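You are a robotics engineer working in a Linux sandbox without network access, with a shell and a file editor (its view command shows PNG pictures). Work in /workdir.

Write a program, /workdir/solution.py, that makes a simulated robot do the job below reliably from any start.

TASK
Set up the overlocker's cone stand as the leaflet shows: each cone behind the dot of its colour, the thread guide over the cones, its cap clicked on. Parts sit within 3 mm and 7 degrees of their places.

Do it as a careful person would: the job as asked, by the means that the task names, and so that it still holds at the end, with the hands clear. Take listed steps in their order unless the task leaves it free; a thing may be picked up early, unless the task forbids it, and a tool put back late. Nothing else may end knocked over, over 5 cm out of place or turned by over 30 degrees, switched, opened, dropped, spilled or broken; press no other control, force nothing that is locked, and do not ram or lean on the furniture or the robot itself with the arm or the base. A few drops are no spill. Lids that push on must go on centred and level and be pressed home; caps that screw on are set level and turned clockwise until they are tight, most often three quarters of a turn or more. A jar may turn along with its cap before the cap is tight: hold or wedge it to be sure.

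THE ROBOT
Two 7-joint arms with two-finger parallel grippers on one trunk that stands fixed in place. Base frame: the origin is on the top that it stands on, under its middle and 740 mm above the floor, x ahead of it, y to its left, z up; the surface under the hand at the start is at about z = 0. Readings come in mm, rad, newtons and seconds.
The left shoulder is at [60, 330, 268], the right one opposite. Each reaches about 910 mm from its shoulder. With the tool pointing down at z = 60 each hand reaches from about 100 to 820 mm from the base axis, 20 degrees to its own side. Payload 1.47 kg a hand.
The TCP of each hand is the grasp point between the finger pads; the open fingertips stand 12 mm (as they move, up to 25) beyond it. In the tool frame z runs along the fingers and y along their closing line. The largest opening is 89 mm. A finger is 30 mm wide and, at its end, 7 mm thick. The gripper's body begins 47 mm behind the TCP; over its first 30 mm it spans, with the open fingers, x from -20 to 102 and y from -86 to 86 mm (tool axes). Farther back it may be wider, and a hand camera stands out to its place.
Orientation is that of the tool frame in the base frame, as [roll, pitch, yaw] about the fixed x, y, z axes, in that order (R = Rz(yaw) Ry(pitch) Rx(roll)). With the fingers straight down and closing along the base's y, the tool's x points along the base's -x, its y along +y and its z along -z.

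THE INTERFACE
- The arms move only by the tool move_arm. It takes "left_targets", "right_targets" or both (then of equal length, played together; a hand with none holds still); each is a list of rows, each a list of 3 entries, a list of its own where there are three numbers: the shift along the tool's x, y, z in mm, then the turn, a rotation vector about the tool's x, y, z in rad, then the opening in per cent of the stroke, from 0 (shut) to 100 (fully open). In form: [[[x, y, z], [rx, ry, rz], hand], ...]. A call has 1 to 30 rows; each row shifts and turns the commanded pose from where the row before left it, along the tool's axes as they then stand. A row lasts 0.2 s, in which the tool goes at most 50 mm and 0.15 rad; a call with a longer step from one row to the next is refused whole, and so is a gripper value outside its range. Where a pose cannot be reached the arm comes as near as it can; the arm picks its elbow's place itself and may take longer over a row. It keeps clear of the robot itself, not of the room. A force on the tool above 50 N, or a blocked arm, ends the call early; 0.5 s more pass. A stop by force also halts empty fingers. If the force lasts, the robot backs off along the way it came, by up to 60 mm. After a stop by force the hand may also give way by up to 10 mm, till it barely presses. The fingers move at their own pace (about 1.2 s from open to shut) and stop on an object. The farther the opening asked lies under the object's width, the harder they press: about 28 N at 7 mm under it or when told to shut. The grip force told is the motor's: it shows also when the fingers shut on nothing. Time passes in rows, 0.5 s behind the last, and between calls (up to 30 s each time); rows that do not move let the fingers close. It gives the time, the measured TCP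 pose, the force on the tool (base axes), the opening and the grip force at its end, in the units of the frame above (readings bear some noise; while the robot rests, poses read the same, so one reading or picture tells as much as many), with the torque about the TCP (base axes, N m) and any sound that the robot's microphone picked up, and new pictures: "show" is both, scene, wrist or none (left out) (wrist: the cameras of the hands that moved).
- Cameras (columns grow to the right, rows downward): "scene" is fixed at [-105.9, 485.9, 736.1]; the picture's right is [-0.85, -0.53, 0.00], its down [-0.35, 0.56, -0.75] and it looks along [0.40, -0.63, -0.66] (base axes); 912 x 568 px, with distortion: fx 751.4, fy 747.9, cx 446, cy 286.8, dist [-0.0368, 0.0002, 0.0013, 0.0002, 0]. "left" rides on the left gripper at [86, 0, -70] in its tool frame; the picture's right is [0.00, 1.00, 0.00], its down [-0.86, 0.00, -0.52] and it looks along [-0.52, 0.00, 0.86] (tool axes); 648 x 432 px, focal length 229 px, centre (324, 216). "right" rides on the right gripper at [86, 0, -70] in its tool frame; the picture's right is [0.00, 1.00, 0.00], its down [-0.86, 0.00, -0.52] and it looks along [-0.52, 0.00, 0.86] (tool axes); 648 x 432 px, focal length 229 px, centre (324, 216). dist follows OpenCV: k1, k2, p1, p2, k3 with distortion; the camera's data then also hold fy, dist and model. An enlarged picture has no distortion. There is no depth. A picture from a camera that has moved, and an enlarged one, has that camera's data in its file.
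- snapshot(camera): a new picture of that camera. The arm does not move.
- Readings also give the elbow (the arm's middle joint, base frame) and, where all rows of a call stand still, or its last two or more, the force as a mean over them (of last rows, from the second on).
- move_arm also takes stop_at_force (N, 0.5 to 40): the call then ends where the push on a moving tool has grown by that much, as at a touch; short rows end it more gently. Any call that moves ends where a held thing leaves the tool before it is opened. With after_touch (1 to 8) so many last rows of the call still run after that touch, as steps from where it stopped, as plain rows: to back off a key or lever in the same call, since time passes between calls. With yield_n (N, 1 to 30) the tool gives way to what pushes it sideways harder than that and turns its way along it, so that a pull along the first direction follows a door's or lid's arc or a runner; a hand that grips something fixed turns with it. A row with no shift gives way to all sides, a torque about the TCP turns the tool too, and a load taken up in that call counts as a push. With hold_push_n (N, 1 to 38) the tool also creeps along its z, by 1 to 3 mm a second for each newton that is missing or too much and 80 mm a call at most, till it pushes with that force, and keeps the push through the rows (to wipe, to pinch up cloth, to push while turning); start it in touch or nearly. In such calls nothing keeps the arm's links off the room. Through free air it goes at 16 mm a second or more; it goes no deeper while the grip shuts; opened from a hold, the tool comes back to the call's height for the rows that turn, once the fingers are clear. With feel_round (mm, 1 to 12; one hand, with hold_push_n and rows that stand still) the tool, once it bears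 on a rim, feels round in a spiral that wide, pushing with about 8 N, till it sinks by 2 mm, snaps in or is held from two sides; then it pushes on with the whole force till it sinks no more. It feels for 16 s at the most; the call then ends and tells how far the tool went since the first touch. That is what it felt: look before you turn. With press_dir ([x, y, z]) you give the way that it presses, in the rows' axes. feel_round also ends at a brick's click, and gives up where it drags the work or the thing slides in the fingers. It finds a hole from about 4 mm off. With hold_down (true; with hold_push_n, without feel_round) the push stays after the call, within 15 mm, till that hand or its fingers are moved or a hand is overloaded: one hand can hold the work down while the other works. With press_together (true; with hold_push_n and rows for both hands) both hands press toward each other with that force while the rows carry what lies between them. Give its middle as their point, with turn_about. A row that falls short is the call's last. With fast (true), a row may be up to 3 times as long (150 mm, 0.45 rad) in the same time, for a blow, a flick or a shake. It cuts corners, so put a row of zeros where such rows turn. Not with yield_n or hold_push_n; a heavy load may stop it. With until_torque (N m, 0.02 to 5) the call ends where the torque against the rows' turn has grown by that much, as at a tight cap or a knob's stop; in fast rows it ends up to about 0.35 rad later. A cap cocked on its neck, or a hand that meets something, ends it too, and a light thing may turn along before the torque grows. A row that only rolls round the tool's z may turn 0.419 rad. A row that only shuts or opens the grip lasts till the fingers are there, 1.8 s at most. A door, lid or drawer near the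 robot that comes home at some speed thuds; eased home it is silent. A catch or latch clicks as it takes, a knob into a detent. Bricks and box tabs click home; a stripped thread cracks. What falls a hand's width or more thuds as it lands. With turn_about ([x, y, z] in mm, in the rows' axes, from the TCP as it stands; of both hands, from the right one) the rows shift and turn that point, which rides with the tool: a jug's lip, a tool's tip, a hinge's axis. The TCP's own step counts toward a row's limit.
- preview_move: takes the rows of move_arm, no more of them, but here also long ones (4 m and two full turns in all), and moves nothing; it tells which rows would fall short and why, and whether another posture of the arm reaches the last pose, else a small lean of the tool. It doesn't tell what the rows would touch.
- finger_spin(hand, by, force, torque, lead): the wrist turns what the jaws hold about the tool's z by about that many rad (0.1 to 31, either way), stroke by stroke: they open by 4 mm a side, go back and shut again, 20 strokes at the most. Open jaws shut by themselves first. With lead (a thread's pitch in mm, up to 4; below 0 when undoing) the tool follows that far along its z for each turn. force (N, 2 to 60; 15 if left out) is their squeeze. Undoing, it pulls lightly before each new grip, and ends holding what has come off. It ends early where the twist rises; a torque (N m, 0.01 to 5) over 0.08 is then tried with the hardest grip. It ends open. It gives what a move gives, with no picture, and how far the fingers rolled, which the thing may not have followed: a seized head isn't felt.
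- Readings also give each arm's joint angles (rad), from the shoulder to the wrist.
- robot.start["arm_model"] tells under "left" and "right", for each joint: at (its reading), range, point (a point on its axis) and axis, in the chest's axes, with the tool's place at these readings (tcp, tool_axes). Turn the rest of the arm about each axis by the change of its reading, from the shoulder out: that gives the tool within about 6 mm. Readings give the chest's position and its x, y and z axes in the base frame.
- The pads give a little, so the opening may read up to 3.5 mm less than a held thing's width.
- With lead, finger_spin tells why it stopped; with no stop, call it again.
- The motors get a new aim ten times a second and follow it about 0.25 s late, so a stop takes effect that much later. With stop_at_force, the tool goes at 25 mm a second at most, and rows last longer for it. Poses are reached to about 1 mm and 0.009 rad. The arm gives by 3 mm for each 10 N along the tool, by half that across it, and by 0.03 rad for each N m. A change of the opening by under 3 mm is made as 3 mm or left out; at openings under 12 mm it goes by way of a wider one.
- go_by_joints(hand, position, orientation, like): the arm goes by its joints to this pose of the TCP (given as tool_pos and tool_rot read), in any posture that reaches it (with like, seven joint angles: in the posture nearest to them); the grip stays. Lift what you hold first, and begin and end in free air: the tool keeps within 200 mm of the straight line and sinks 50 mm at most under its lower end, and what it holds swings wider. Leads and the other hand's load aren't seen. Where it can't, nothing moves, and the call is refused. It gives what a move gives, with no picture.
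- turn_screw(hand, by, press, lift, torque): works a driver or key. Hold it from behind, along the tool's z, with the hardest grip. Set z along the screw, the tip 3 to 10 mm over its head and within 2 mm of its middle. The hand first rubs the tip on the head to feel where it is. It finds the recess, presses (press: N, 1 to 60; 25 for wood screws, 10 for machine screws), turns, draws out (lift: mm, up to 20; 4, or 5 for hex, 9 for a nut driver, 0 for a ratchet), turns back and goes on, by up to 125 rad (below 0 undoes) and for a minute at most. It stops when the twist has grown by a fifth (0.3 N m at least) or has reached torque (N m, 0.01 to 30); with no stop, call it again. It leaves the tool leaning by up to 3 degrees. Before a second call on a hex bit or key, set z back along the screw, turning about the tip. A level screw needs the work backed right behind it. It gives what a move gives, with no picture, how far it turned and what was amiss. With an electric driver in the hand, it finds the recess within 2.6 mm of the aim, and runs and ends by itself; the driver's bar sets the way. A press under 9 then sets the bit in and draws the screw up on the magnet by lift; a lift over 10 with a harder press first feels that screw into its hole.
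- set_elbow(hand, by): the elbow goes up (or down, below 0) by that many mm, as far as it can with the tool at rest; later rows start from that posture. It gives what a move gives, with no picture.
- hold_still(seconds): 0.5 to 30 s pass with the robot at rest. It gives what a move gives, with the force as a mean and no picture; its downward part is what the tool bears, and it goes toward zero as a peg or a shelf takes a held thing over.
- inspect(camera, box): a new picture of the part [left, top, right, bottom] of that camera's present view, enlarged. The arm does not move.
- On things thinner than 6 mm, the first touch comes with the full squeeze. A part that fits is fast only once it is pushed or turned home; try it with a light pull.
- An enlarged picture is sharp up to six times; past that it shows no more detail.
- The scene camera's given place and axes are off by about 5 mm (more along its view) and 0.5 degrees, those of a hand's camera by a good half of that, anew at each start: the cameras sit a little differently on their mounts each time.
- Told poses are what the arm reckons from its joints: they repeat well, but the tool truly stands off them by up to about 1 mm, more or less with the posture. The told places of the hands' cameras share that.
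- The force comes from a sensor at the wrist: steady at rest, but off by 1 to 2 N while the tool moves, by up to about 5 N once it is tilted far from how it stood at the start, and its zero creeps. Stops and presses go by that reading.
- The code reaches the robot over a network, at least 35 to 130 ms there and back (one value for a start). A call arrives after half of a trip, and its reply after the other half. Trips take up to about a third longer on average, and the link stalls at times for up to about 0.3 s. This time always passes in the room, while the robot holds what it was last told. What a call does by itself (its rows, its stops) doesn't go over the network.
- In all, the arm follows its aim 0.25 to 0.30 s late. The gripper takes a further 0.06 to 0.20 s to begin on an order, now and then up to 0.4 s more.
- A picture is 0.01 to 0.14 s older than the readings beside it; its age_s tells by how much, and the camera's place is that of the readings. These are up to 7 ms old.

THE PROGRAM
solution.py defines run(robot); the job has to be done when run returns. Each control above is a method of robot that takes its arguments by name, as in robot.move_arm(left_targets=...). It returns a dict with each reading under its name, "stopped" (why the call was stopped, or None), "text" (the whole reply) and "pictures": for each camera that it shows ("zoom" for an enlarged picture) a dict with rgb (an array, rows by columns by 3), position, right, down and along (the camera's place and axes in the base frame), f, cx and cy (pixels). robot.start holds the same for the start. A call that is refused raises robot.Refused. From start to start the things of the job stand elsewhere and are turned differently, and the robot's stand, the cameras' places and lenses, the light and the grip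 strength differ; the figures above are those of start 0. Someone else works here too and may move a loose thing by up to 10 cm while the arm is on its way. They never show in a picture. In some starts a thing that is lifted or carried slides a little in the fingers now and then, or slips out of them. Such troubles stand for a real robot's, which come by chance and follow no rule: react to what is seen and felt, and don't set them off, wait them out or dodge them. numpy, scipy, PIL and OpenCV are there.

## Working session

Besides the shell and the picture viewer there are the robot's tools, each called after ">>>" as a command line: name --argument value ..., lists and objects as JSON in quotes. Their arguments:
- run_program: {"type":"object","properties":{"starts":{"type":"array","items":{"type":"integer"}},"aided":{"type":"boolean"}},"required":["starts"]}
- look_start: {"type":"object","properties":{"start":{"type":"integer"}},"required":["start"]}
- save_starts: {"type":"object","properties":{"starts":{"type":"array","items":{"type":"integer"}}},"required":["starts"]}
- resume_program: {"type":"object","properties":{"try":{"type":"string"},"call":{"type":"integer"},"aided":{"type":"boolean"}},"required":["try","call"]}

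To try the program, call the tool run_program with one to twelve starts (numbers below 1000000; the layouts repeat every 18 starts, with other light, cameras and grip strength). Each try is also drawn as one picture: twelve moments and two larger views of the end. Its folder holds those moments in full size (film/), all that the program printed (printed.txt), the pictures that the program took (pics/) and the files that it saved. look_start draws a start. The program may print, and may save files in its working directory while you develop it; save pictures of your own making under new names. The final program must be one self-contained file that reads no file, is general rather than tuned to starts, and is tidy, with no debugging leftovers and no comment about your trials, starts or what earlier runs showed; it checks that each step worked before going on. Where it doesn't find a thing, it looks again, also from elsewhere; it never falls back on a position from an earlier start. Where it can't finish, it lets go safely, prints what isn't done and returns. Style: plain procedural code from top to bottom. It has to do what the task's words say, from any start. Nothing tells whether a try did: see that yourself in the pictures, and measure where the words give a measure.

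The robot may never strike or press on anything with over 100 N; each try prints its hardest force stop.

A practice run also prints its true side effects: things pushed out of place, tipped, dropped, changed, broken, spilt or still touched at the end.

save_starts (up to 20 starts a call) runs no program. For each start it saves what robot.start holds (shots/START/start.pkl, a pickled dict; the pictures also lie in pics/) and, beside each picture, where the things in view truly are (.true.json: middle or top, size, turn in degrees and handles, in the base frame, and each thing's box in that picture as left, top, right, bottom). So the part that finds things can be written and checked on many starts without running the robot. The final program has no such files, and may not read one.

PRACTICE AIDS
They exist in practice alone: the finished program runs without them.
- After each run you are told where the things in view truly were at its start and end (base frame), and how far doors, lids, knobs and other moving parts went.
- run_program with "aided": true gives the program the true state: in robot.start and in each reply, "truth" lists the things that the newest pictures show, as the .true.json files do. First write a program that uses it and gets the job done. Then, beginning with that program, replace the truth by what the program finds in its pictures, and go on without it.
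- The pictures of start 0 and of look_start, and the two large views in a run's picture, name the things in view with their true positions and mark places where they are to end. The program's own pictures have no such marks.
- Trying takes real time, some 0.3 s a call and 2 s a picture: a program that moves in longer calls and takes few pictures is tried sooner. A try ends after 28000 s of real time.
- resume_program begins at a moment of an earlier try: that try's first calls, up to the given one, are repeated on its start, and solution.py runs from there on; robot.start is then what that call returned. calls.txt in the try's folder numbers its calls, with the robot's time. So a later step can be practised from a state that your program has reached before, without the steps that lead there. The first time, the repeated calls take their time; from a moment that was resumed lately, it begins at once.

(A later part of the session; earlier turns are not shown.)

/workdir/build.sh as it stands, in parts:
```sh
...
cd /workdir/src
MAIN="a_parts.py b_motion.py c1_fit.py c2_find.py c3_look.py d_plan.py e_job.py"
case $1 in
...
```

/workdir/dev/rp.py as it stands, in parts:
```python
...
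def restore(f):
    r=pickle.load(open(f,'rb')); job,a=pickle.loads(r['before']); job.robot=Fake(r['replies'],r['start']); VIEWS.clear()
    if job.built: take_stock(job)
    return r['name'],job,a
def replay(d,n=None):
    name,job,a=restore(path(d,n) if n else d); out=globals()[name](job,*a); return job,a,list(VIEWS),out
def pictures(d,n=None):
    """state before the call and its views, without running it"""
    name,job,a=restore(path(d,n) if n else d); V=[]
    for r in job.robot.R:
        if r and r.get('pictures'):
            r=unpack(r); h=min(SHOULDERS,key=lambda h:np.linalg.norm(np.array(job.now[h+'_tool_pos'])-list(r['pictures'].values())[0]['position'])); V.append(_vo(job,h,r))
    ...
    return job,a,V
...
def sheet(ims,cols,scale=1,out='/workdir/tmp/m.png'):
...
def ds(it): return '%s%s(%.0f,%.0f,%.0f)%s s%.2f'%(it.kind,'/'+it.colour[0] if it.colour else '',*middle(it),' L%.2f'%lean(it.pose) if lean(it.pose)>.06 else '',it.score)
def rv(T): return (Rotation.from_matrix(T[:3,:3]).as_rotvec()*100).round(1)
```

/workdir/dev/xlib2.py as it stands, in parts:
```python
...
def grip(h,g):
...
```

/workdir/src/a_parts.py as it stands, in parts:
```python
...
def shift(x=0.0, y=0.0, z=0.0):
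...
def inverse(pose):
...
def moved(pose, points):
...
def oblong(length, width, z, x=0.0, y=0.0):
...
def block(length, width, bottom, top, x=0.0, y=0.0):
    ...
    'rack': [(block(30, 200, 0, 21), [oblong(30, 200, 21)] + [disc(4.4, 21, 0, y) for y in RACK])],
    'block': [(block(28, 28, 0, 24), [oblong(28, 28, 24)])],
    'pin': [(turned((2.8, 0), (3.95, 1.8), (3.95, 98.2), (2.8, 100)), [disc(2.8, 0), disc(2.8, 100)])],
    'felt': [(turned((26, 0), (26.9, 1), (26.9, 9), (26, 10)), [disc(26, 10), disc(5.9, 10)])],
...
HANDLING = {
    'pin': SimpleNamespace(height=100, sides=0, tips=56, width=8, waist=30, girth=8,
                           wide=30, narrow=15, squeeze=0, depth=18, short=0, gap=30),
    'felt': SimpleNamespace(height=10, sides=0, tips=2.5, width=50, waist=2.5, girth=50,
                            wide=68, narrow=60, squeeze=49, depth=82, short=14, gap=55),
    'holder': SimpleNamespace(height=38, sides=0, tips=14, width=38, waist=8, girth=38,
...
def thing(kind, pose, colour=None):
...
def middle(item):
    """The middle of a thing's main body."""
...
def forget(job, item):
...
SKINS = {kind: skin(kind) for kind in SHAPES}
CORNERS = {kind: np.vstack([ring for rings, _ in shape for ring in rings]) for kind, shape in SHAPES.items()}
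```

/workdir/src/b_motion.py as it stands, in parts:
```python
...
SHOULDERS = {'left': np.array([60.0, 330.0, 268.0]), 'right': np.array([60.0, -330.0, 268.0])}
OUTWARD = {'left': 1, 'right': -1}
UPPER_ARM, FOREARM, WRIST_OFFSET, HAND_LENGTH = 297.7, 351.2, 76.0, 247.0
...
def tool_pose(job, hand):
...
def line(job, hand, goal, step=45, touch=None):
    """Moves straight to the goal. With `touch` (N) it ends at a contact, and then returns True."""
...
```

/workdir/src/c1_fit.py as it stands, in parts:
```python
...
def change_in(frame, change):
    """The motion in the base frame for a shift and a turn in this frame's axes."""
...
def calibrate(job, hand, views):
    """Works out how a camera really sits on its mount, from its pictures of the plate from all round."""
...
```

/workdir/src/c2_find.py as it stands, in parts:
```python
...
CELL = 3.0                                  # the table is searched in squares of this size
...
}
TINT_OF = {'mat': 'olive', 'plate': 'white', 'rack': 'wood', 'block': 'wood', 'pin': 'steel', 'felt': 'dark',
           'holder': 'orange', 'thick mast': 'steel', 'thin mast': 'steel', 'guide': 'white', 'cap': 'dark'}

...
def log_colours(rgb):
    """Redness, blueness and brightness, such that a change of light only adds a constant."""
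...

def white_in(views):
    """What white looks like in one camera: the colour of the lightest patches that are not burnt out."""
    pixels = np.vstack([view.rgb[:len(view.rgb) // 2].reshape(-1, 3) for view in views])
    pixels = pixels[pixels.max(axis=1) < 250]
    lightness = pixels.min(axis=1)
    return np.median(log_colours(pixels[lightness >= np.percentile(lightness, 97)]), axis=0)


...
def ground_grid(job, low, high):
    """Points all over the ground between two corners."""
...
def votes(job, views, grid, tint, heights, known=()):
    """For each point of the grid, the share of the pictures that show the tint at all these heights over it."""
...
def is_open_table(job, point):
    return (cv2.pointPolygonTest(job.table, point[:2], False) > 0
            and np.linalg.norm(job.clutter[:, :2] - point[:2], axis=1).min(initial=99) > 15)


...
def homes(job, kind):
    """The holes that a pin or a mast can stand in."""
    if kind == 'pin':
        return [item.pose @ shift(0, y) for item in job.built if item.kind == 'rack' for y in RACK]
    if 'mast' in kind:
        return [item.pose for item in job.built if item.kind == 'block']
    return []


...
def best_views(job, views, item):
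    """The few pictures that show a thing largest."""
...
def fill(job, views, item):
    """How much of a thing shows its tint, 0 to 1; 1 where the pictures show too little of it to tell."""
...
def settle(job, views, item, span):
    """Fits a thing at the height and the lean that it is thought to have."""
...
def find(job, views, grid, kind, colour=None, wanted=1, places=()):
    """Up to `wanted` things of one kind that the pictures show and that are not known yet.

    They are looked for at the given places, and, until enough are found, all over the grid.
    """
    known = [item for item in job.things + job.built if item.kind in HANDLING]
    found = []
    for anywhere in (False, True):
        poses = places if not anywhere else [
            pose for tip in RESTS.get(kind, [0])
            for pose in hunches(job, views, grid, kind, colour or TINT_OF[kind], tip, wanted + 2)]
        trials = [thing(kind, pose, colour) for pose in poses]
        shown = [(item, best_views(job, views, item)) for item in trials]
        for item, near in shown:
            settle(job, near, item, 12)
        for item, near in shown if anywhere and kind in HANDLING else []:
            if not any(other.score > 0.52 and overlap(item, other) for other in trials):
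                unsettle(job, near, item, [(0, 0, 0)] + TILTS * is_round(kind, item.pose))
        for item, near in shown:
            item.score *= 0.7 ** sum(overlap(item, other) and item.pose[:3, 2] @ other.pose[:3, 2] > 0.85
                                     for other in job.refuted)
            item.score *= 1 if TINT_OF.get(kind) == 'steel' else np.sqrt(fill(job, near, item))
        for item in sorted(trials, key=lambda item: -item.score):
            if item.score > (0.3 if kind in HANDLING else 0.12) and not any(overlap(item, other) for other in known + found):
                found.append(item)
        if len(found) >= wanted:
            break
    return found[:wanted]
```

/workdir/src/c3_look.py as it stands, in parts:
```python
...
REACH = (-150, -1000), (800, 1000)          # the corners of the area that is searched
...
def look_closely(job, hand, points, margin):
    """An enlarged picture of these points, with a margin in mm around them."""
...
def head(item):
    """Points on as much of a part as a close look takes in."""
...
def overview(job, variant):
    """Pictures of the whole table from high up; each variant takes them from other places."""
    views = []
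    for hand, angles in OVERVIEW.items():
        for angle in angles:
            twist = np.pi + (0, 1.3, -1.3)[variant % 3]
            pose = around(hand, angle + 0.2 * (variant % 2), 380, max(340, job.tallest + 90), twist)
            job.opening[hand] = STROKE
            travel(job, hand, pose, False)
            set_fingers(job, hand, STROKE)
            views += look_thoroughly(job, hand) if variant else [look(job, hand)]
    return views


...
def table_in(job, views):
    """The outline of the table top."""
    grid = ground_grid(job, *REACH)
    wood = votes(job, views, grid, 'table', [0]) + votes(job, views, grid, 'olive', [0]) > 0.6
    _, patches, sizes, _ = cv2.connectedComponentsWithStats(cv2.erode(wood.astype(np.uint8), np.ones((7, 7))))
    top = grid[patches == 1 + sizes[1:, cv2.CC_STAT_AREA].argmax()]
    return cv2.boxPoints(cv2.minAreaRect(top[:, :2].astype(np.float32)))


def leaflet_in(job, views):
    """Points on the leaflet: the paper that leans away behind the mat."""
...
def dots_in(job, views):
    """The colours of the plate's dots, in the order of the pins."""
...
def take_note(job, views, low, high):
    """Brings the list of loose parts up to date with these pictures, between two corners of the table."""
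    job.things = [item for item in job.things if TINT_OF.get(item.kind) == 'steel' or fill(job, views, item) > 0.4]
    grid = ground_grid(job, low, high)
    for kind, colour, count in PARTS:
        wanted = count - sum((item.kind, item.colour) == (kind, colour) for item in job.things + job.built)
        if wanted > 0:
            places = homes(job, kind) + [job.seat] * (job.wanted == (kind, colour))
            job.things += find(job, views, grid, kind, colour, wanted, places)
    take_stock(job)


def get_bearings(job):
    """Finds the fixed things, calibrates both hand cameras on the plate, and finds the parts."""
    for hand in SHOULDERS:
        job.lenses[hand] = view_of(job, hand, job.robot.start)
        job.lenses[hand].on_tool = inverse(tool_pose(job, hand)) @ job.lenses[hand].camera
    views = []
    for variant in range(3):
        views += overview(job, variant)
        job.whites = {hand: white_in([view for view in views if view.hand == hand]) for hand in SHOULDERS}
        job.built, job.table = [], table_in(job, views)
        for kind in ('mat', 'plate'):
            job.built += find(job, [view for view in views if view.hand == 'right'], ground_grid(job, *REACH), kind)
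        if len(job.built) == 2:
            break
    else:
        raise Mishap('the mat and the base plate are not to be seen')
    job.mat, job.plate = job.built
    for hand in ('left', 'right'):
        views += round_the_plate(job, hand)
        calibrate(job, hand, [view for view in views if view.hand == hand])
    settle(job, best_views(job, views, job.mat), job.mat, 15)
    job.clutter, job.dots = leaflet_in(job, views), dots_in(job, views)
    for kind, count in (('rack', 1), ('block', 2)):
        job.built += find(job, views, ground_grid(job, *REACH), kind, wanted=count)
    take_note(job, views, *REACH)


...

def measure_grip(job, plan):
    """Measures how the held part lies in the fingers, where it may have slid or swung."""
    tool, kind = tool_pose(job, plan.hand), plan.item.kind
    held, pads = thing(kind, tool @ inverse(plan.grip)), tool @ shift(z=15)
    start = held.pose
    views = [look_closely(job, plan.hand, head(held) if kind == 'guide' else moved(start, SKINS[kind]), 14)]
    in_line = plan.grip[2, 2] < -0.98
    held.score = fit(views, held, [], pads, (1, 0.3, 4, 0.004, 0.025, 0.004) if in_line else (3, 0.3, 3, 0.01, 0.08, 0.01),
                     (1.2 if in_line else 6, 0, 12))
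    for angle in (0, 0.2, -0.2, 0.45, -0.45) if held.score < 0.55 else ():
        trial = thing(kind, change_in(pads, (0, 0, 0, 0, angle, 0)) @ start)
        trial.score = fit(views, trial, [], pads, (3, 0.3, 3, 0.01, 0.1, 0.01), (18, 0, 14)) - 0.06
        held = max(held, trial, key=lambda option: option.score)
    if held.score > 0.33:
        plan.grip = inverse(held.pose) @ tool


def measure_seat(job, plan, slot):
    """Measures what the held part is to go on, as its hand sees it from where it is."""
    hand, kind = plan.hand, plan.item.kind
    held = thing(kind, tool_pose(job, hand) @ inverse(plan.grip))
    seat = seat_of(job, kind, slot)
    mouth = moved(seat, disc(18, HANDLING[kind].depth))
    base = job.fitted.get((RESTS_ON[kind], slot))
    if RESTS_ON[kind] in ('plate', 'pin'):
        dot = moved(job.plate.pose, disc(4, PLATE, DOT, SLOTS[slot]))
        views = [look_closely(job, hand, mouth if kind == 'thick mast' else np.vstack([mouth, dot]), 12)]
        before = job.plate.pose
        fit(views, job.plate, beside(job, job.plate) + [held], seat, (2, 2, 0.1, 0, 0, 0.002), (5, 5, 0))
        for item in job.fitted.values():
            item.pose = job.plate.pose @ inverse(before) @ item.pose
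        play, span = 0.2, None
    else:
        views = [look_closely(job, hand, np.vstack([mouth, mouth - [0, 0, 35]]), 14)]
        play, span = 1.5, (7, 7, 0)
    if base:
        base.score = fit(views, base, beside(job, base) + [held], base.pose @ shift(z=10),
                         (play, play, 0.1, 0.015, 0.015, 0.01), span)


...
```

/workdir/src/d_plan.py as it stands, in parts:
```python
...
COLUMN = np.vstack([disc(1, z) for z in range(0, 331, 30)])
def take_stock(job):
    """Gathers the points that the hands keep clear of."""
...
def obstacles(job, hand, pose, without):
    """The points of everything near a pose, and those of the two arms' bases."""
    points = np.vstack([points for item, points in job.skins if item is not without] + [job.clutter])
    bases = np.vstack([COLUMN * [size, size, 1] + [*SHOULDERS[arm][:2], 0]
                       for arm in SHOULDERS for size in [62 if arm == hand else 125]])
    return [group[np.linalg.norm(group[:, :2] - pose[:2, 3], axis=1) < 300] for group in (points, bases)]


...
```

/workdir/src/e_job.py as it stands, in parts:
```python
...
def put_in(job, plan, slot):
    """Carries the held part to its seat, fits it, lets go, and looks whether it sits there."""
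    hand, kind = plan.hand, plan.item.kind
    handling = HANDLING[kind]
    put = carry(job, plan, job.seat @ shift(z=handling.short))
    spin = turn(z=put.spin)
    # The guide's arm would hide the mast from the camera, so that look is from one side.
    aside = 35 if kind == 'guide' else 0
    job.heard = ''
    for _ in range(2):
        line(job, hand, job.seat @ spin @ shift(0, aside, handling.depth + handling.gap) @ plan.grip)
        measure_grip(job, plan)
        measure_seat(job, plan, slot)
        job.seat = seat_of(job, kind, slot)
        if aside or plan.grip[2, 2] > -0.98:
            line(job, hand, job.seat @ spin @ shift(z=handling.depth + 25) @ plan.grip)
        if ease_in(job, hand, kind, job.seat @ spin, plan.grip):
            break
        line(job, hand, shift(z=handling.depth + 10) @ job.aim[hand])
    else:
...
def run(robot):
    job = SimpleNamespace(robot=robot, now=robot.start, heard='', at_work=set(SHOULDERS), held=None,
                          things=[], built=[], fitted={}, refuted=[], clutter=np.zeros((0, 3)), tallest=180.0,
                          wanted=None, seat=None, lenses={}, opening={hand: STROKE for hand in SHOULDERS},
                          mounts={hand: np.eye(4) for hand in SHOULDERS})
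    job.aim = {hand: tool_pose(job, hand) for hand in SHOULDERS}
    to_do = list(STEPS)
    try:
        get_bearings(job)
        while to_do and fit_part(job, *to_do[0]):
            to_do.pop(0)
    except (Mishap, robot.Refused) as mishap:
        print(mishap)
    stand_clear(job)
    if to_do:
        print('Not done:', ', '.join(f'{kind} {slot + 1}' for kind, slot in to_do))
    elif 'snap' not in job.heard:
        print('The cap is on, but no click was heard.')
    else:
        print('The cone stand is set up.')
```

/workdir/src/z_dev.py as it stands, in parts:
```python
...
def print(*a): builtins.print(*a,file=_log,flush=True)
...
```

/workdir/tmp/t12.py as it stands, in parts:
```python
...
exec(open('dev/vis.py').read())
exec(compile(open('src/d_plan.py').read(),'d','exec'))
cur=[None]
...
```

View /workdir/tmp/m.png

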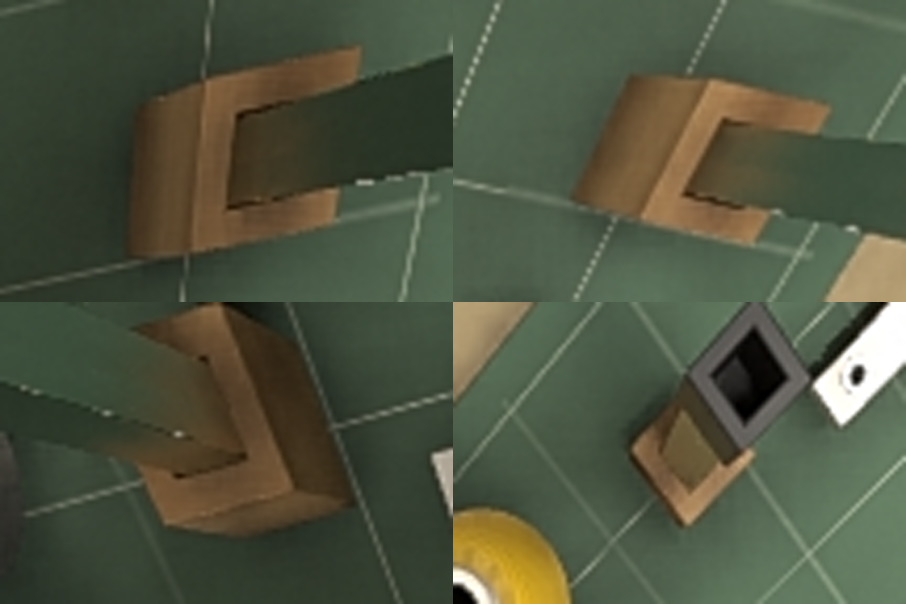

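```bash
cd /workdir && python3 - <<'E'
import re
def sub(f,a,b):
    s=open('src/'+f).read(); assert s.count(a)==1,(f,a,s.count(a)); open('src/'+f,'w').write(s.replace(a,b))
sub('a_parts.py',"""    'block': [(block(28, 28, 0, 24), [oblong(28, 28, 24)])],
""","""    'low block': [(block(28, 28, 0, 24), [oblong(28, 28, 24)])],
    'tall block': [(block(28, 28, 0, 31), [oblong(28, 28, 31)])],
""")
sub('c2_find.py',"""TINT_OF = {'mat': 'olive', 'plate': 'white', 'rack': 'wood', 'block': 'wood', 'pin': 'steel', 'felt': 'dark',
           'holder': 'orange', 'thick mast': 'steel', 'thin mast': 'steel', 'guide': 'white', 'cap': 'dark'}""",
"""TINT_OF = {'mat': 'olive', 'plate': 'white', 'rack': 'wood', 'low block': 'wood', 'tall block': 'wood',
           'pin': 'steel', 'felt': 'dark', 'holder': 'orange', 'thick mast': 'steel', 'thin mast': 'steel',
           'guide': 'white', 'cap': 'dark'}""")
sub('c2_find.py',"if item.kind == 'block']","if 'block' in item.kind]")
sub('c2_find.py',"""    known = [item for item in job.things + job.built if item.kind in HANDLING]
    found = []""","""    known = [item for item in job.things + job.built if (item.kind in HANDLING) == (kind in HANDLING)]
    found = []""")
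sub('c2_find.py',"""    return (cv2.pointPolygonTest(job.table, point[:2], False) > 0
""","""    return (cv2.pointPolygonTest(job.table, point[:2], False) > 0
            and all(np.linalg.norm(point[:2] - foot) > 75 for foot in FEET.values())
""")
sub('b_motion.py',"""OUTWARD = {""","""FEET = {'left': (60.0, 330.0), 'right': (60.0, -330.0), 'trunk': (0.0, 0.0)}
OUTWARD = {""")
sub('d_plan.py','''    """The points of everything near a pose, and those of the two arms' bases."""''','''    """The points of everything near a pose, and those of what the robot stands on."""''')
sub('d_plan.py',"""    bases = np.vstack([COLUMN * [size, size, 1] + [*SHOULDERS[arm][:2], 0]
                       for arm in SHOULDERS for size in [62 if arm == hand else 125]])""","""    sizes = {'left': 125, 'right': 125, 'trunk': 75, hand: 62}
    bases = np.vstack([COLUMN * [size, size, 1] + [*FEET[name], 0] for name, size in sizes.items()])""")
# whites and table
sub('c2_find.py','''def white_in(views):
    """What white looks like in one camera: the colour of the lightest patches that are not burnt out."""
    pixels = np.vstack([view.rgb[:len(view.rgb) // 2].reshape(-1, 3) for view in views])
    pixels = pixels[pixels.max(axis=1) < 250]
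    lightness = pixels.min(axis=1)
    return np.median(log_colours(pixels[lightness >= np.percentile(lightness, 97)]), axis=0)
''','''def balance(job, hand, views):
    """Learns what white looks like in one camera: as the lightest patches that are not burnt out."""
    pixels = np.vstack([view.rgb[:len(view.rgb) // 2].reshape(-1, 3) for view in views])
    pixels = pixels[pixels.max(axis=1) < 250]
    lightness = pixels.min(axis=1)
    job.whites[hand] = np.median(log_colours(pixels[lightness >= np.percentile(lightness, 97)]), axis=0)
    for view in views:
        view.tints = {}
''')
sub('c3_look.py',"""        job.whites = {hand: white_in([view for view in views if view.hand == hand]) for hand in SHOULDERS}
        job.built, job.table = [], table_in(job, views)
        for kind in ('mat', 'plate'):
            job.built += find(job, [view for view in views if view.hand == 'right'], ground_grid(job, *REACH), kind)
""","""        own = [view for view in views if view.hand == 'right']
        balance(job, 'right', own)
        job.built, job.table = [], cv2.boxPoints((np.mean(REACH, axis=0), np.ptp(REACH, axis=0), 0))
        for kind in ('mat', 'plate'):
            job.built += find(job, own, ground_grid(job, *REACH), kind)
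""")
sub('c3_look.py',"""        calibrate(job, hand, [view for view in views if view.hand == hand])
    settle(job, best_views(job, views, job.mat), job.mat, 15)
    job.clutter, job.dots = leaflet_in(job, views), dots_in(job, views)
    for kind, count in (('rack', 1), ('block', 2)):
        job.built += find(job, views, ground_grid(job, *REACH), kind, wanted=count)
""","""        own = [view for view in views if view.hand == hand]
        calibrate(job, hand, own)
        balance(job, hand, own)
    settle(job, best_views(job, views, job.mat), job.mat, 15)
    job.table, job.clutter, job.dots = table_in(job, views), leaflet_in(job, views), dots_in(job, views)
    corners = moved(job.mat.pose, CORNERS['mat'])
    for kind in ('rack', 'tall block', 'low block'):
        job.built += find(job, views, ground_grid(job, corners.min(axis=0), corners.max(axis=0)), kind)
""")
sub('c3_look.py',"""    top = grid[patches == 1 + sizes[1:, cv2.CC_STAT_AREA].argmax()]
""","""    top = np.vstack([grid[patches == 1 + sizes[1:, cv2.CC_STAT_AREA].argmax()],
                     moved(job.mat.pose, CORNERS['mat'] * [1.6, 1.2, 0])])
""")
sub('e_job.py',"wanted=None, seat=None, lenses={}, opening","wanted=None, seat=None, lenses={}, whites={}, opening")
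sub('c3_look.py',"""    job.things = [item for item in job.things if TINT_OF.get(item.kind) == 'steel' or fill(job, views, item) > 0.4]
""","""    for item in job.things:
        inside = (middle(item)[:2] > low).all() and (middle(item)[:2] < high).all()
        if inside and TINT_OF.get(item.kind) != 'steel' and fill(job, views, item) < 0.4:
            forget(job, item)
""")
s=open('src/c3_look.py').read()
i=s.index('def measure_grip'); j=s.index('def measure_seat')
s=s[:i]+'''def measure_grip(job, plan, jolted=False):
    """Measures how the held part lies in the fingers, where it may have slid, or swung after a jolt."""
    tool, kind = tool_pose(job, plan.hand), plan.item.kind
    squeezed = job.now[plan.hand + '_grip_width'] / 54 if kind == 'felt' else 1
    start, pads = tool @ np.diag([1, squeezed, 1, 1]) @ inverse(plan.grip), tool @ shift(z=15)
    held = thing(kind, start)
    views = [look_closely(job, plan.hand, head(held) if kind == 'guide' else moved(start, SKINS[kind]), 14)]
    in_line = plan.grip[2, 2] < -0.98
    held.score = fit(views, held, [], pads, (1, 0.3, 4, 0.004, 0.025, 0.004) if in_line else (3, 0.3, 3, 0.01, 0.08, 0.01),
                     (1.2 if in_line else 6, 0, 12))
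    for angle in (0, 0.2, -0.2, 0.45, -0.45) if held.score < 0.55 and (jolted or not in_line) else ():
        trial = thing(kind, change_in(pads, (0, 0, 0, 0, angle, 0)) @ start)
        trial.score = fit(views, trial, [], pads, (3, 0.3, 3, 0.01, 0.1, 0.01), (18, 0, 14)) - 0.1
        held = max(held, trial, key=lambda option: option.score)
    if held.score > 0.36:
        plan.grip = plan.grip @ inverse(tool) @ start @ inverse(held.pose) @ tool


'''+s[j:]
open('src/c3_look.py','w').write(s)
sub('e_job.py',"""    for _ in range(2):
        line(job, hand, job.seat @ spin @ shift(0, aside, handling.depth + handling.gap) @ plan.grip)
        measure_grip(job, plan)""","""    for attempt in range(2):
        line(job, hand, job.seat @ spin @ shift(0, aside, handling.depth + handling.gap) @ plan.grip)
        measure_grip(job, plan, attempt + job.tries > 0)""")
E
export OMP_NUM_THREADS=1 OPENBLAS_NUM_THREADS=1; cat > tmp/g4.py <<'E'
exec(open('dev/rp.py').read())
_f=fit; S=[]
def fit(*a,**k): s=_f(*a,**k); S.append(s); return s
for f in sorted(glob.glob('runs/021_*/v*measure_grip.pkl')):
    name,job,a=restore(f); g0=a[0].grip; S.clear(); measure_grip(job,a[0]); d=inverse(g0)@a[0].grip
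    if a[0].item.kind=='felt' or S[0]<.56: print(f[5:21],a[0].item.kind,'d',d[:3,3],'r',rv(d),np.round(S,2).tolist())
E
python3 tmp/g4.py
```

```text
Traceback (most recent call last):
  File "/workdir/tmp/g4.py", line 5, in <module>
    name,job,a=restore(f); g0=a[0].grip; S.clear(); measure_grip(job,a[0]); d=inverse(g0)@a[0].grip
               ~~~~~~~^^^
  File "<string>", line 24, in restore
  File "d_plan", line 10, in take_stock
KeyError: 'block'
```

```bash
cd /workdir && python3 - <<'E'
s=open('dev/rp.py').read()
s=s.replace("    if job.built: take_stock(job)\n","    if not hasattr(job,'whites'): job.whites={}\n    for i in job.built:\n        if i.kind=='block': i.kind='low block'\n    if job.built: take_stock(job)\n")
open('dev/rp.py','w').write(s)
E
export OMP_NUM_THREADS=1 OPENBLAS_NUM_THREADS=1; python3 tmp/g4.py; cat > tmp/g5.py <<'E'
exec(open('dev/rp.py').read())
for d in sys.argv[1:]:
    t=time.time(); job,a,V,out=replay(d,1)
    print(d,'%.0fs'%(time.time()-t), ' '.join(ds(i) for i in job.built),'|', ' '.join(ds(i) for i in job.things), job.table.min(0),job.table.max(0),job.dots,len(job.things))
E
python3 tmp/g5.py 021_start43 021_start48 021_start49 > tmp/o1.txt & python3 tmp/g5.py 021_start51 021_start52 021_start53; wait; cat tmp/o1.txt
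```

```text
021_start48/v024 felt d [ 0.2 -0.2 -0.6] r [-0.1 -0.3  0. ] [0.76]
021_start48/v029 felt d [-0.1  0.1  0.3] r [-0.1 -1.  -0. ] [0.7]
021_start48/v035 felt d [-0.1  0.2  0.2] r [ 0.1 -1.3  0. ] [0.69]
021_start48/v041 felt d [-1.1  0.2  0.7] r [-0.1 -2.9 -0. ] [0.59]
021_start48/v044 felt d [ 0.3  0.6 -2. ] r [-0.1  0.6 -0. ] [0.66]
021_start48/v050 felt d [-0.3  0.1 -0.8] r [ 1.5 -0.4 -0.2] [0.73]
021_start48/v053 felt d [-0.9  0.1 -4. ] r [-0.1 -1.3 -0. ] [0.8]
021_start49/v024 felt d [-0.1 -0.5 -1.2] r [0.2 0.4 0. ] [0.77]
021_start49/v029 felt d [-0.1 -0.1  0.5] r [ 0.1 -0.8  0. ] [0.7]
021_start49/v034 felt d [ 0.5 -0.4 -0.4] r [-0.3 -0.1 -0.1] [0.68]
021_start49/v040 felt d [-0.1 -0.7 -1.2] r [ 0.1 -0.3 -0.6] [0.7]
021_start49/v046 felt d [-1.9 -0.6 -1. ] r [ 0.4 -0.3  0.1] [0.76]
021_start51/v004 pin d [-0.   0.1 -1.1] r [-0.   0.1 -0. ] [0.5]
021_start51/v006 pin d [ 1.2 -0.3  0.2] r [-0.  -0.4  0. ] [0.45]
021_start51/v008 pin d [ 1.1  0.1 -0.6] r [ 0.6 -1.9  0.1] [0.45]
021_start51/v025 pin d [0. 0. 0.] r [0. 0. 0.] [0.33]
021_start52/v014 pin d [ 0.3 -0.3 -1.9] r [ 0.5 -2.  -0. ] [0.56]
021_start52/v024 felt d [ 1.  -0.5  0. ] r [ 0.2 -0.5  0.1] [0.78]
021_start52/v029 felt d [-0.7 -1.  -1. ] r [-0.2  0.5 -0.1] [0.7]
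021_start53/v024 felt d [-0.6 -0.3 -0.5] r [ 0.1 -1.   0. ] [0.75]
021_start53/v029 felt d [-0.1 -0.1 -0.3] r [-0.1 -0.7 -0. ] [0.7]
021_start53/v039 felt d [ 0.5  0.3 -0.2] r [ 1.  -0.4  0.2] [0.75]
021_start53/v047 felt d [-0.3  0.1 -0. ] r [-0.3 -0.9 -0.1] [0.68]
021_start53/v053 felt d [-0.1 -0.2 -0.8] r [ 0.1 -0.8 -0. ] [0.74]
021_start53/v055 felt d [ 0. -0.  0.] r [-0.  0.  0.] [0.25]Traceback (most recent call last):
  File "/workdir/tmp/g5.py", line 3, in <module>
    t=time.time(); job,a,V,out=replay(d,1)
                               ~~~~~~^^^^^
  File "<string>", line 30, in replay
  File "c3_look", line 127, in get_bearings
cv2.error: OpenCV(4.12.0) :-1: error: (-5:Bad argument) in function 'boxPoints'
> Overload resolution failed:
>  - Can't parse ''box' size'. Sequence item with index 0 has a wrong type
>  - Can't parse ''box' size'. Sequence item with index 0 has a wrong type

Traceback (most recent call last):
  File "/workdir/tmp/g5.py", line 3, in <module>
    t=time.time(); job,a,V,out=replay(d,1)
                               ~~~~~~^^^^^
  File "<string>", line 30, in replay
  File "c3_look", line 127, in get_bearings
cv2.error: OpenCV(4.12.0) :-1: error: (-5:Bad argument) in function 'boxPoints'
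> Overload resolution failed:
>  - Can't parse ''box' size'. Sequence item with index 0 has a wrong type
>  - Can't parse ''box' size'. Sequence item with index 0 has a wrong type
```

```bash
cd /workdir && python3 - <<'E'
def sub(f,a,b):
    s=open('src/'+f).read(); assert s.count(a)==1,(f,a,s.count(a)); open('src/'+f,'w').write(s.replace(a,b))
sub('c3_look.py',"""        job.built, job.table = [], cv2.boxPoints((np.mean(REACH, axis=0), np.ptp(REACH, axis=0), 0))
""","""        job.built = []
""")
sub('c3_look.py',"""    views = []
    for variant in range(3):
""","""    views, job.table = [], np.float32(oblong(*np.ptp(REACH, axis=0), 0, *np.mean(REACH, axis=0))[:, :2])
    for variant in range(3):
""")
E
export OMP_NUM_THREADS=1 OPENBLAS_NUM_THREADS=1; python3 tmp/g5.py 021_start43 021_start48 021_start49 > tmp/o1.txt & python3 tmp/g5.py 021_start51 021_start52 021_start53; wait; cat tmp/o1.txt
```

```text
021_start51 35s mat(332,-149,4) s0.60 plate(249,-150,21) s0.57 rack(232,146,20) s0.50 tall block(408,16,24) s0.57 low block(358,-304,22) s0.65 | cone/r(323,97,63) s0.49 cone/b(402,216,63) s0.58 cone/g(321,196,63) s0.50 cone/y(423,96,63) s0.56 holder(333,-365,33) s0.72 holder(419,-470,34) s0.65 holder(361,-554,33) s0.63 holder(424,-364,34) s0.52 guide(387,-149,28) s0.61 felt(272,-536,13) s0.68 felt(332,-452,13) s0.67 felt(241,-365,14) s0.54 felt(39,-470,5) s0.40 thick mast(409,16,76) s0.49 thin mast(358,-303,52) s0.53 pin(233,119,60) s0.50 pin(232,67,60) s0.47 pin(232,173,59) s0.45 pin(231,222,60) s0.39 cap(426,-539,21) s0.58 [ -72. -742.] [738. 497.] ('red', 'blue', 'green', 'yellow') 20
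021_start52 36s mat(333,-44,4) s0.52 plate(250,-49,19) s0.53 rack(234,245,19) s0.44 tall block(408,114,24) s0.39 low block(358,-204,21) s0.35 | cone/r(323,194,63) s0.60 cone/b(403,301,62) s0.50 cone/g(309,309,62) s0.58 cone/y(410,209,62) s0.50 holder(462,-379,33) s0.62 holder(325,-461,33) s0.56 holder(429,-282,32) s0.53 holder(443,-216,32) s0.50 guide(387,-49,30) s0.55 felt(334,-353,13) s0.56 felt(214,-440,13) s0.53 felt(210,-353,8) s0.49 felt(267,-259,10) L0.06 s0.48 thick mast(409,116,76) s0.43 thin mast(357,-202,52) s0.45 pin(234,167,58) s0.52 pin(232,271,58) s0.47 pin(233,327,59) s0.43 pin(233,219,58) s0.38 cap(437,-454,21) s0.53 [-111.  -672.5] [742.7 623.5] ('red', 'blue', 'green', 'yellow') 20
021_start53 34s mat(331,-196,4) s0.57 plate(249,-199,20) s0.38 rack(231,98,20) s0.55 tall block(407,-33,24) s0.48 low block(357,-355,21) s0.57 | cone/r(330,66,64) s0.60 cone/b(421,147,63) s0.64 cone/g(321,163,62) s0.57 cone/y(422,47,63) s0.52 holder(484,-511,29) L0.41 s0.67 holder(331,-413,33) s0.56 holder(332,-589,32) s0.55 holder(395,-436,33) s0.51 guide(387,-198,28) s0.56 felt(246,-546,13) s0.61 felt(183,-414,11) L0.28 s0.58 felt(332,-502,13) s0.58 felt(120,-596,4) s0.55 thick mast(406,-33,76) s0.54 thin mast(357,-354,52) s0.46 pin(231,70,59) s0.52 pin(231,17,59) s0.50 pin(231,173,59) s0.49 pin(231,123,59) s0.45 cap(410,-581,21) s0.55 [ -66. -793.] [741. 395.] ('red', 'blue', 'green', 'yellow') 20
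021_start43 37s mat(332,-200,4) s0.50 plate(249,-200,20) s0.48 rack(231,96,19) s0.56 tall block(405,-35,24) s0.47 low block(358,-354,21) s0.52 | cone/r(321,45,63) s0.62 cone/b(418,126,62) s0.51 cone/g(321,146,62) s0.58 cone/y(421,46,62) s0.51 holder(467,-545,32) s0.63 holder(321,-572,33) s0.57 holder(333,-415,32) s0.52 holder(424,-414,33) s0.39 guide(386,-199,28) s0.51 felt(325,-489,13) s0.57 felt(175,-621,8) L0.21 s0.57 felt(144,-524,-1) s0.55 felt(177,-423,10) L0.20 s0.54 thick mast(405,-35,76) s0.48 thin mast(358,-353,51) s0.42 pin(232,17,59) s0.59 pin(231,69,59) s0.57 pin(231,121,58) s0.57 pin(231,173,59) s0.51 cap(430,-644,12) L1.57 s0.46 [ -66. -793.] [738. 392.] ('red', 'blue', 'green', 'yellow') 20
021_start48 31s mat(332,-202,4) s0.60 plate(249,-201,20) s0.49 rack(233,94,20) s0.59 tall block(408,-37,24) s0.57 low block(363,-353,21) s0.21 | cone/r(342,40,63) s0.67 cone/b(423,144,62) s0.60 cone/g(322,144,62) s0.57 cone/y(440,56,62) s0.53 holder(319,-413,33) s0.70 holder(329,-629,34) s0.60 holder(441,-428,33) s0.47 holder(423,-505,34) s0.45 guide(388,-202,27) s0.54 felt(265,-499,14) s0.68 felt(349,-545,14) s0.64 felt(137,-589,6) s0.64 thick mast(408,-36,76) s0.49 thin mast(358,-357,51) s0.35 pin(233,16,59) s0.59 pin(233,68,59) s0.56 pin(233,120,59) s0.48 pin(232,171,59) s0.44 cap(572,-810,12) L0.51 s0.53 [-165.8 -855.7] [768.5 433. ] ('red', 'blue', 'green', 'yellow') 19
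021_start49 38s mat(331,-199,4) s0.50 plate(249,-200,20) s0.59 rack(231,95,19) s0.52 tall block(406,-36,24) s0.43 low block(358,-353,21) s0.47 | cone/r(321,45,62) s0.53 cone/b(421,144,62) s0.60 cone/g(321,146,63) s0.55 cone/y(405,39,63) s0.50 holder(363,-598,33) s0.57 holder(410,-531,33) s0.52 holder(419,-372,33) s0.52 holder(412,-433,33) s0.34 guide(386,-200,27) s0.46 felt(118,-594,4) s0.61 felt(319,-479,13) s0.59 felt(275,-583,13) s0.55 felt(100,-436,5) s0.50 thick mast(405,-36,76) s0.45 thin mast(358,-353,51) s0.38 pin(231,120,59) s0.56 pin(232,17,59) s0.55 pin(232,68,59) s0.54 pin(231,173,60) s0.51 cap(425,-590,21) s0.48 [ -76.  -794.8] [658.2 397.7] ('red', 'blue', 'green', 'yellow') 20
```

```bash
cd /workdir && export OMP_NUM_THREADS=1 OPENBLAS_NUM_THREADS=1; cat > tmp/g6.py <<'E'
exec(open('dev/rp.py').read())
ims=[]
_tn=take_note
def take_note(*a): pass
for d in ['021_start48','021_start52','021_start51']:
    job,a,V,out=replay(d,1); V=V[2:]
    grid=ground_grid(job,*REACH)
    w=votes(job,V,grid,'table',[0]); o=votes(job,V,grid,'olive',[0])
    im=(np.dstack([w*0+(w+o>0.6)*.5,o,w])*255).clip(0,255).astype(np.uint8).copy()
    cv2.polylines(im,[((job.table-REACH[0])/CELL).astype(np.int32)],True,(255,255,255))
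    ims.append(im)
cv2.imwrite('tmp/m.png',np.hstack(ims))
E
python3 tmp/g6.py
```

```text
(no output)
```

View /workdir/tmp/m.png

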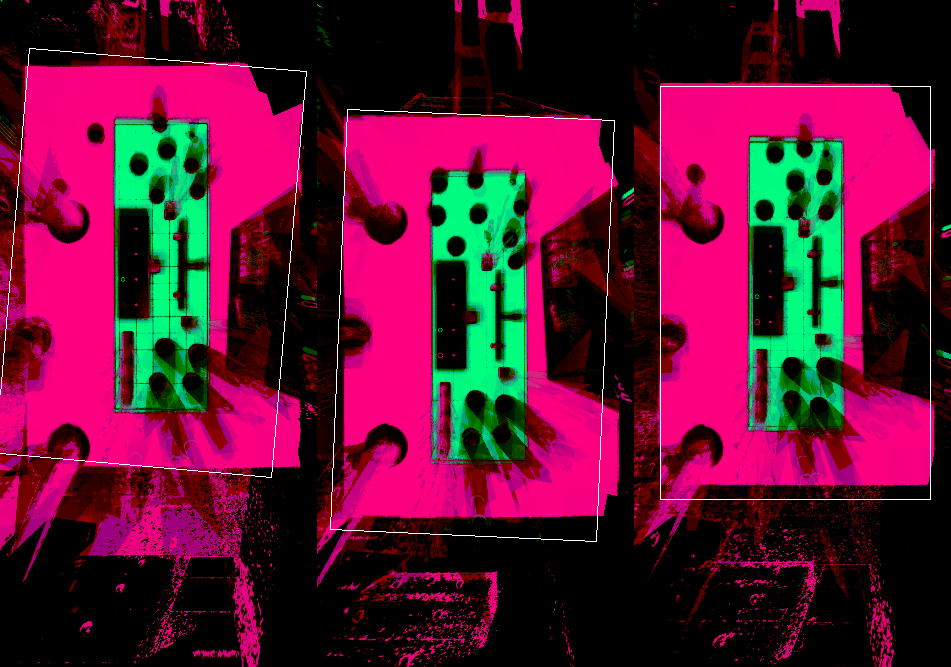

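```bash
cd /workdir && sed -i 's/    return cv2.boxPoints(cv2.minAreaRect(top\[:, :2\].astype(np.float32)))/    return cv2.convexHull(top[:, :2].astype(np.float32))/' src/c3_look.py && grep -v '^   #' runs/021_start51/log.txt | tail -22 | cut -c1-220; export OMP_NUM_THREADS=1 OPENBLAS_NUM_THREADS=1; cat > tmp/g7.py <<'E'
exec(open('dev/rp.py').read())
job,a,V=pictures('021_start51',28)
sheet([v.rgb[...,::-1] for v in V],3,0.9)
E
python3 tmp/g7.py
```

```text
  v017 measure_loose [0s] pin(233,171,58) s0.80 d [ 1.  -2.7  0.1] r [-0.3 -0.4  0. ] True
  v018 measure_grip [0s] d [-1.1 -0.6  1.2] r [ 0.1  0.7 -0. ] s0.71
  v019 measure_seat [0s] d [ 0.1  0.3 -0.1] r [-0.   0.  -0.1] s['0.72']
  v020 sits [0s] pin(259,-111,64) s0.70 d [ 0.9 -0.1 -0. ] r [ 0.5 -0.2  0. ] True
== pin 3 real 364 cpu 43
 take pin(231,223,60) s0.39 left cost 11 flip True put toollean 0.01 pitch -0.00
  v021 look_again [1s] 
  v022 measure_loose [0s] pin(234,224,60) s0.66 d [ 2.9  0.8 -0. ] r [-0.7 -0.2  0. ] True
 take pin(234,224,60) s0.66 left cost 6 flip True put toollean 0.01 pitch -0.00
  v023 look_again [0s] -cap(426,-539,21) s0.58
  v024 measure_loose [0s] pin(233,223,60) s0.65 d [-0.4 -0.6  0. ] r [-0.3  0.4  0. ] True
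#177 REFUSED go_by_joints it found no way there; nothing moved [257.8 -35.1 310.1]
  v025 measure_grip [0s] d [ 7.2 -0.2 -0.8] r [  0.5 -48.6  -0.1] s0.33
  v026 measure_seat [0s] d [ 0.5 -0.7 -0. ] r [-0.   0.  -0.1] s['0.56']
  v027 sits [0s] pin(261,-38,64) s0.30 d [ 2.7 -2.5  0. ] r [ 0.5  0.9 -0. ] False
pin 4: it does not sit in its place
  v028 look_around [10s] +felt(-19,-14,4) L0.47 s0.36 +pin(8,-318,14) L1.55 s0.43
  v029 survey [4s] +cap(316,-155,6) L0.22 s0.71
  v030 survey [1s] 
  v031 survey [5s] -cap(316,-155,6) L0.22 s0.71 +cap(313,-145,9) L2.82 s0.58
  v032 survey [1s] 
Not done: pin 4, felt 1, felt 2, felt 3, felt 4, holder 1, holder 2, holder 3, holder 4, cone 1, cone 2, cone 3, cone 4, thick mast 1, thin mast 1, guide 1, cap 1
```

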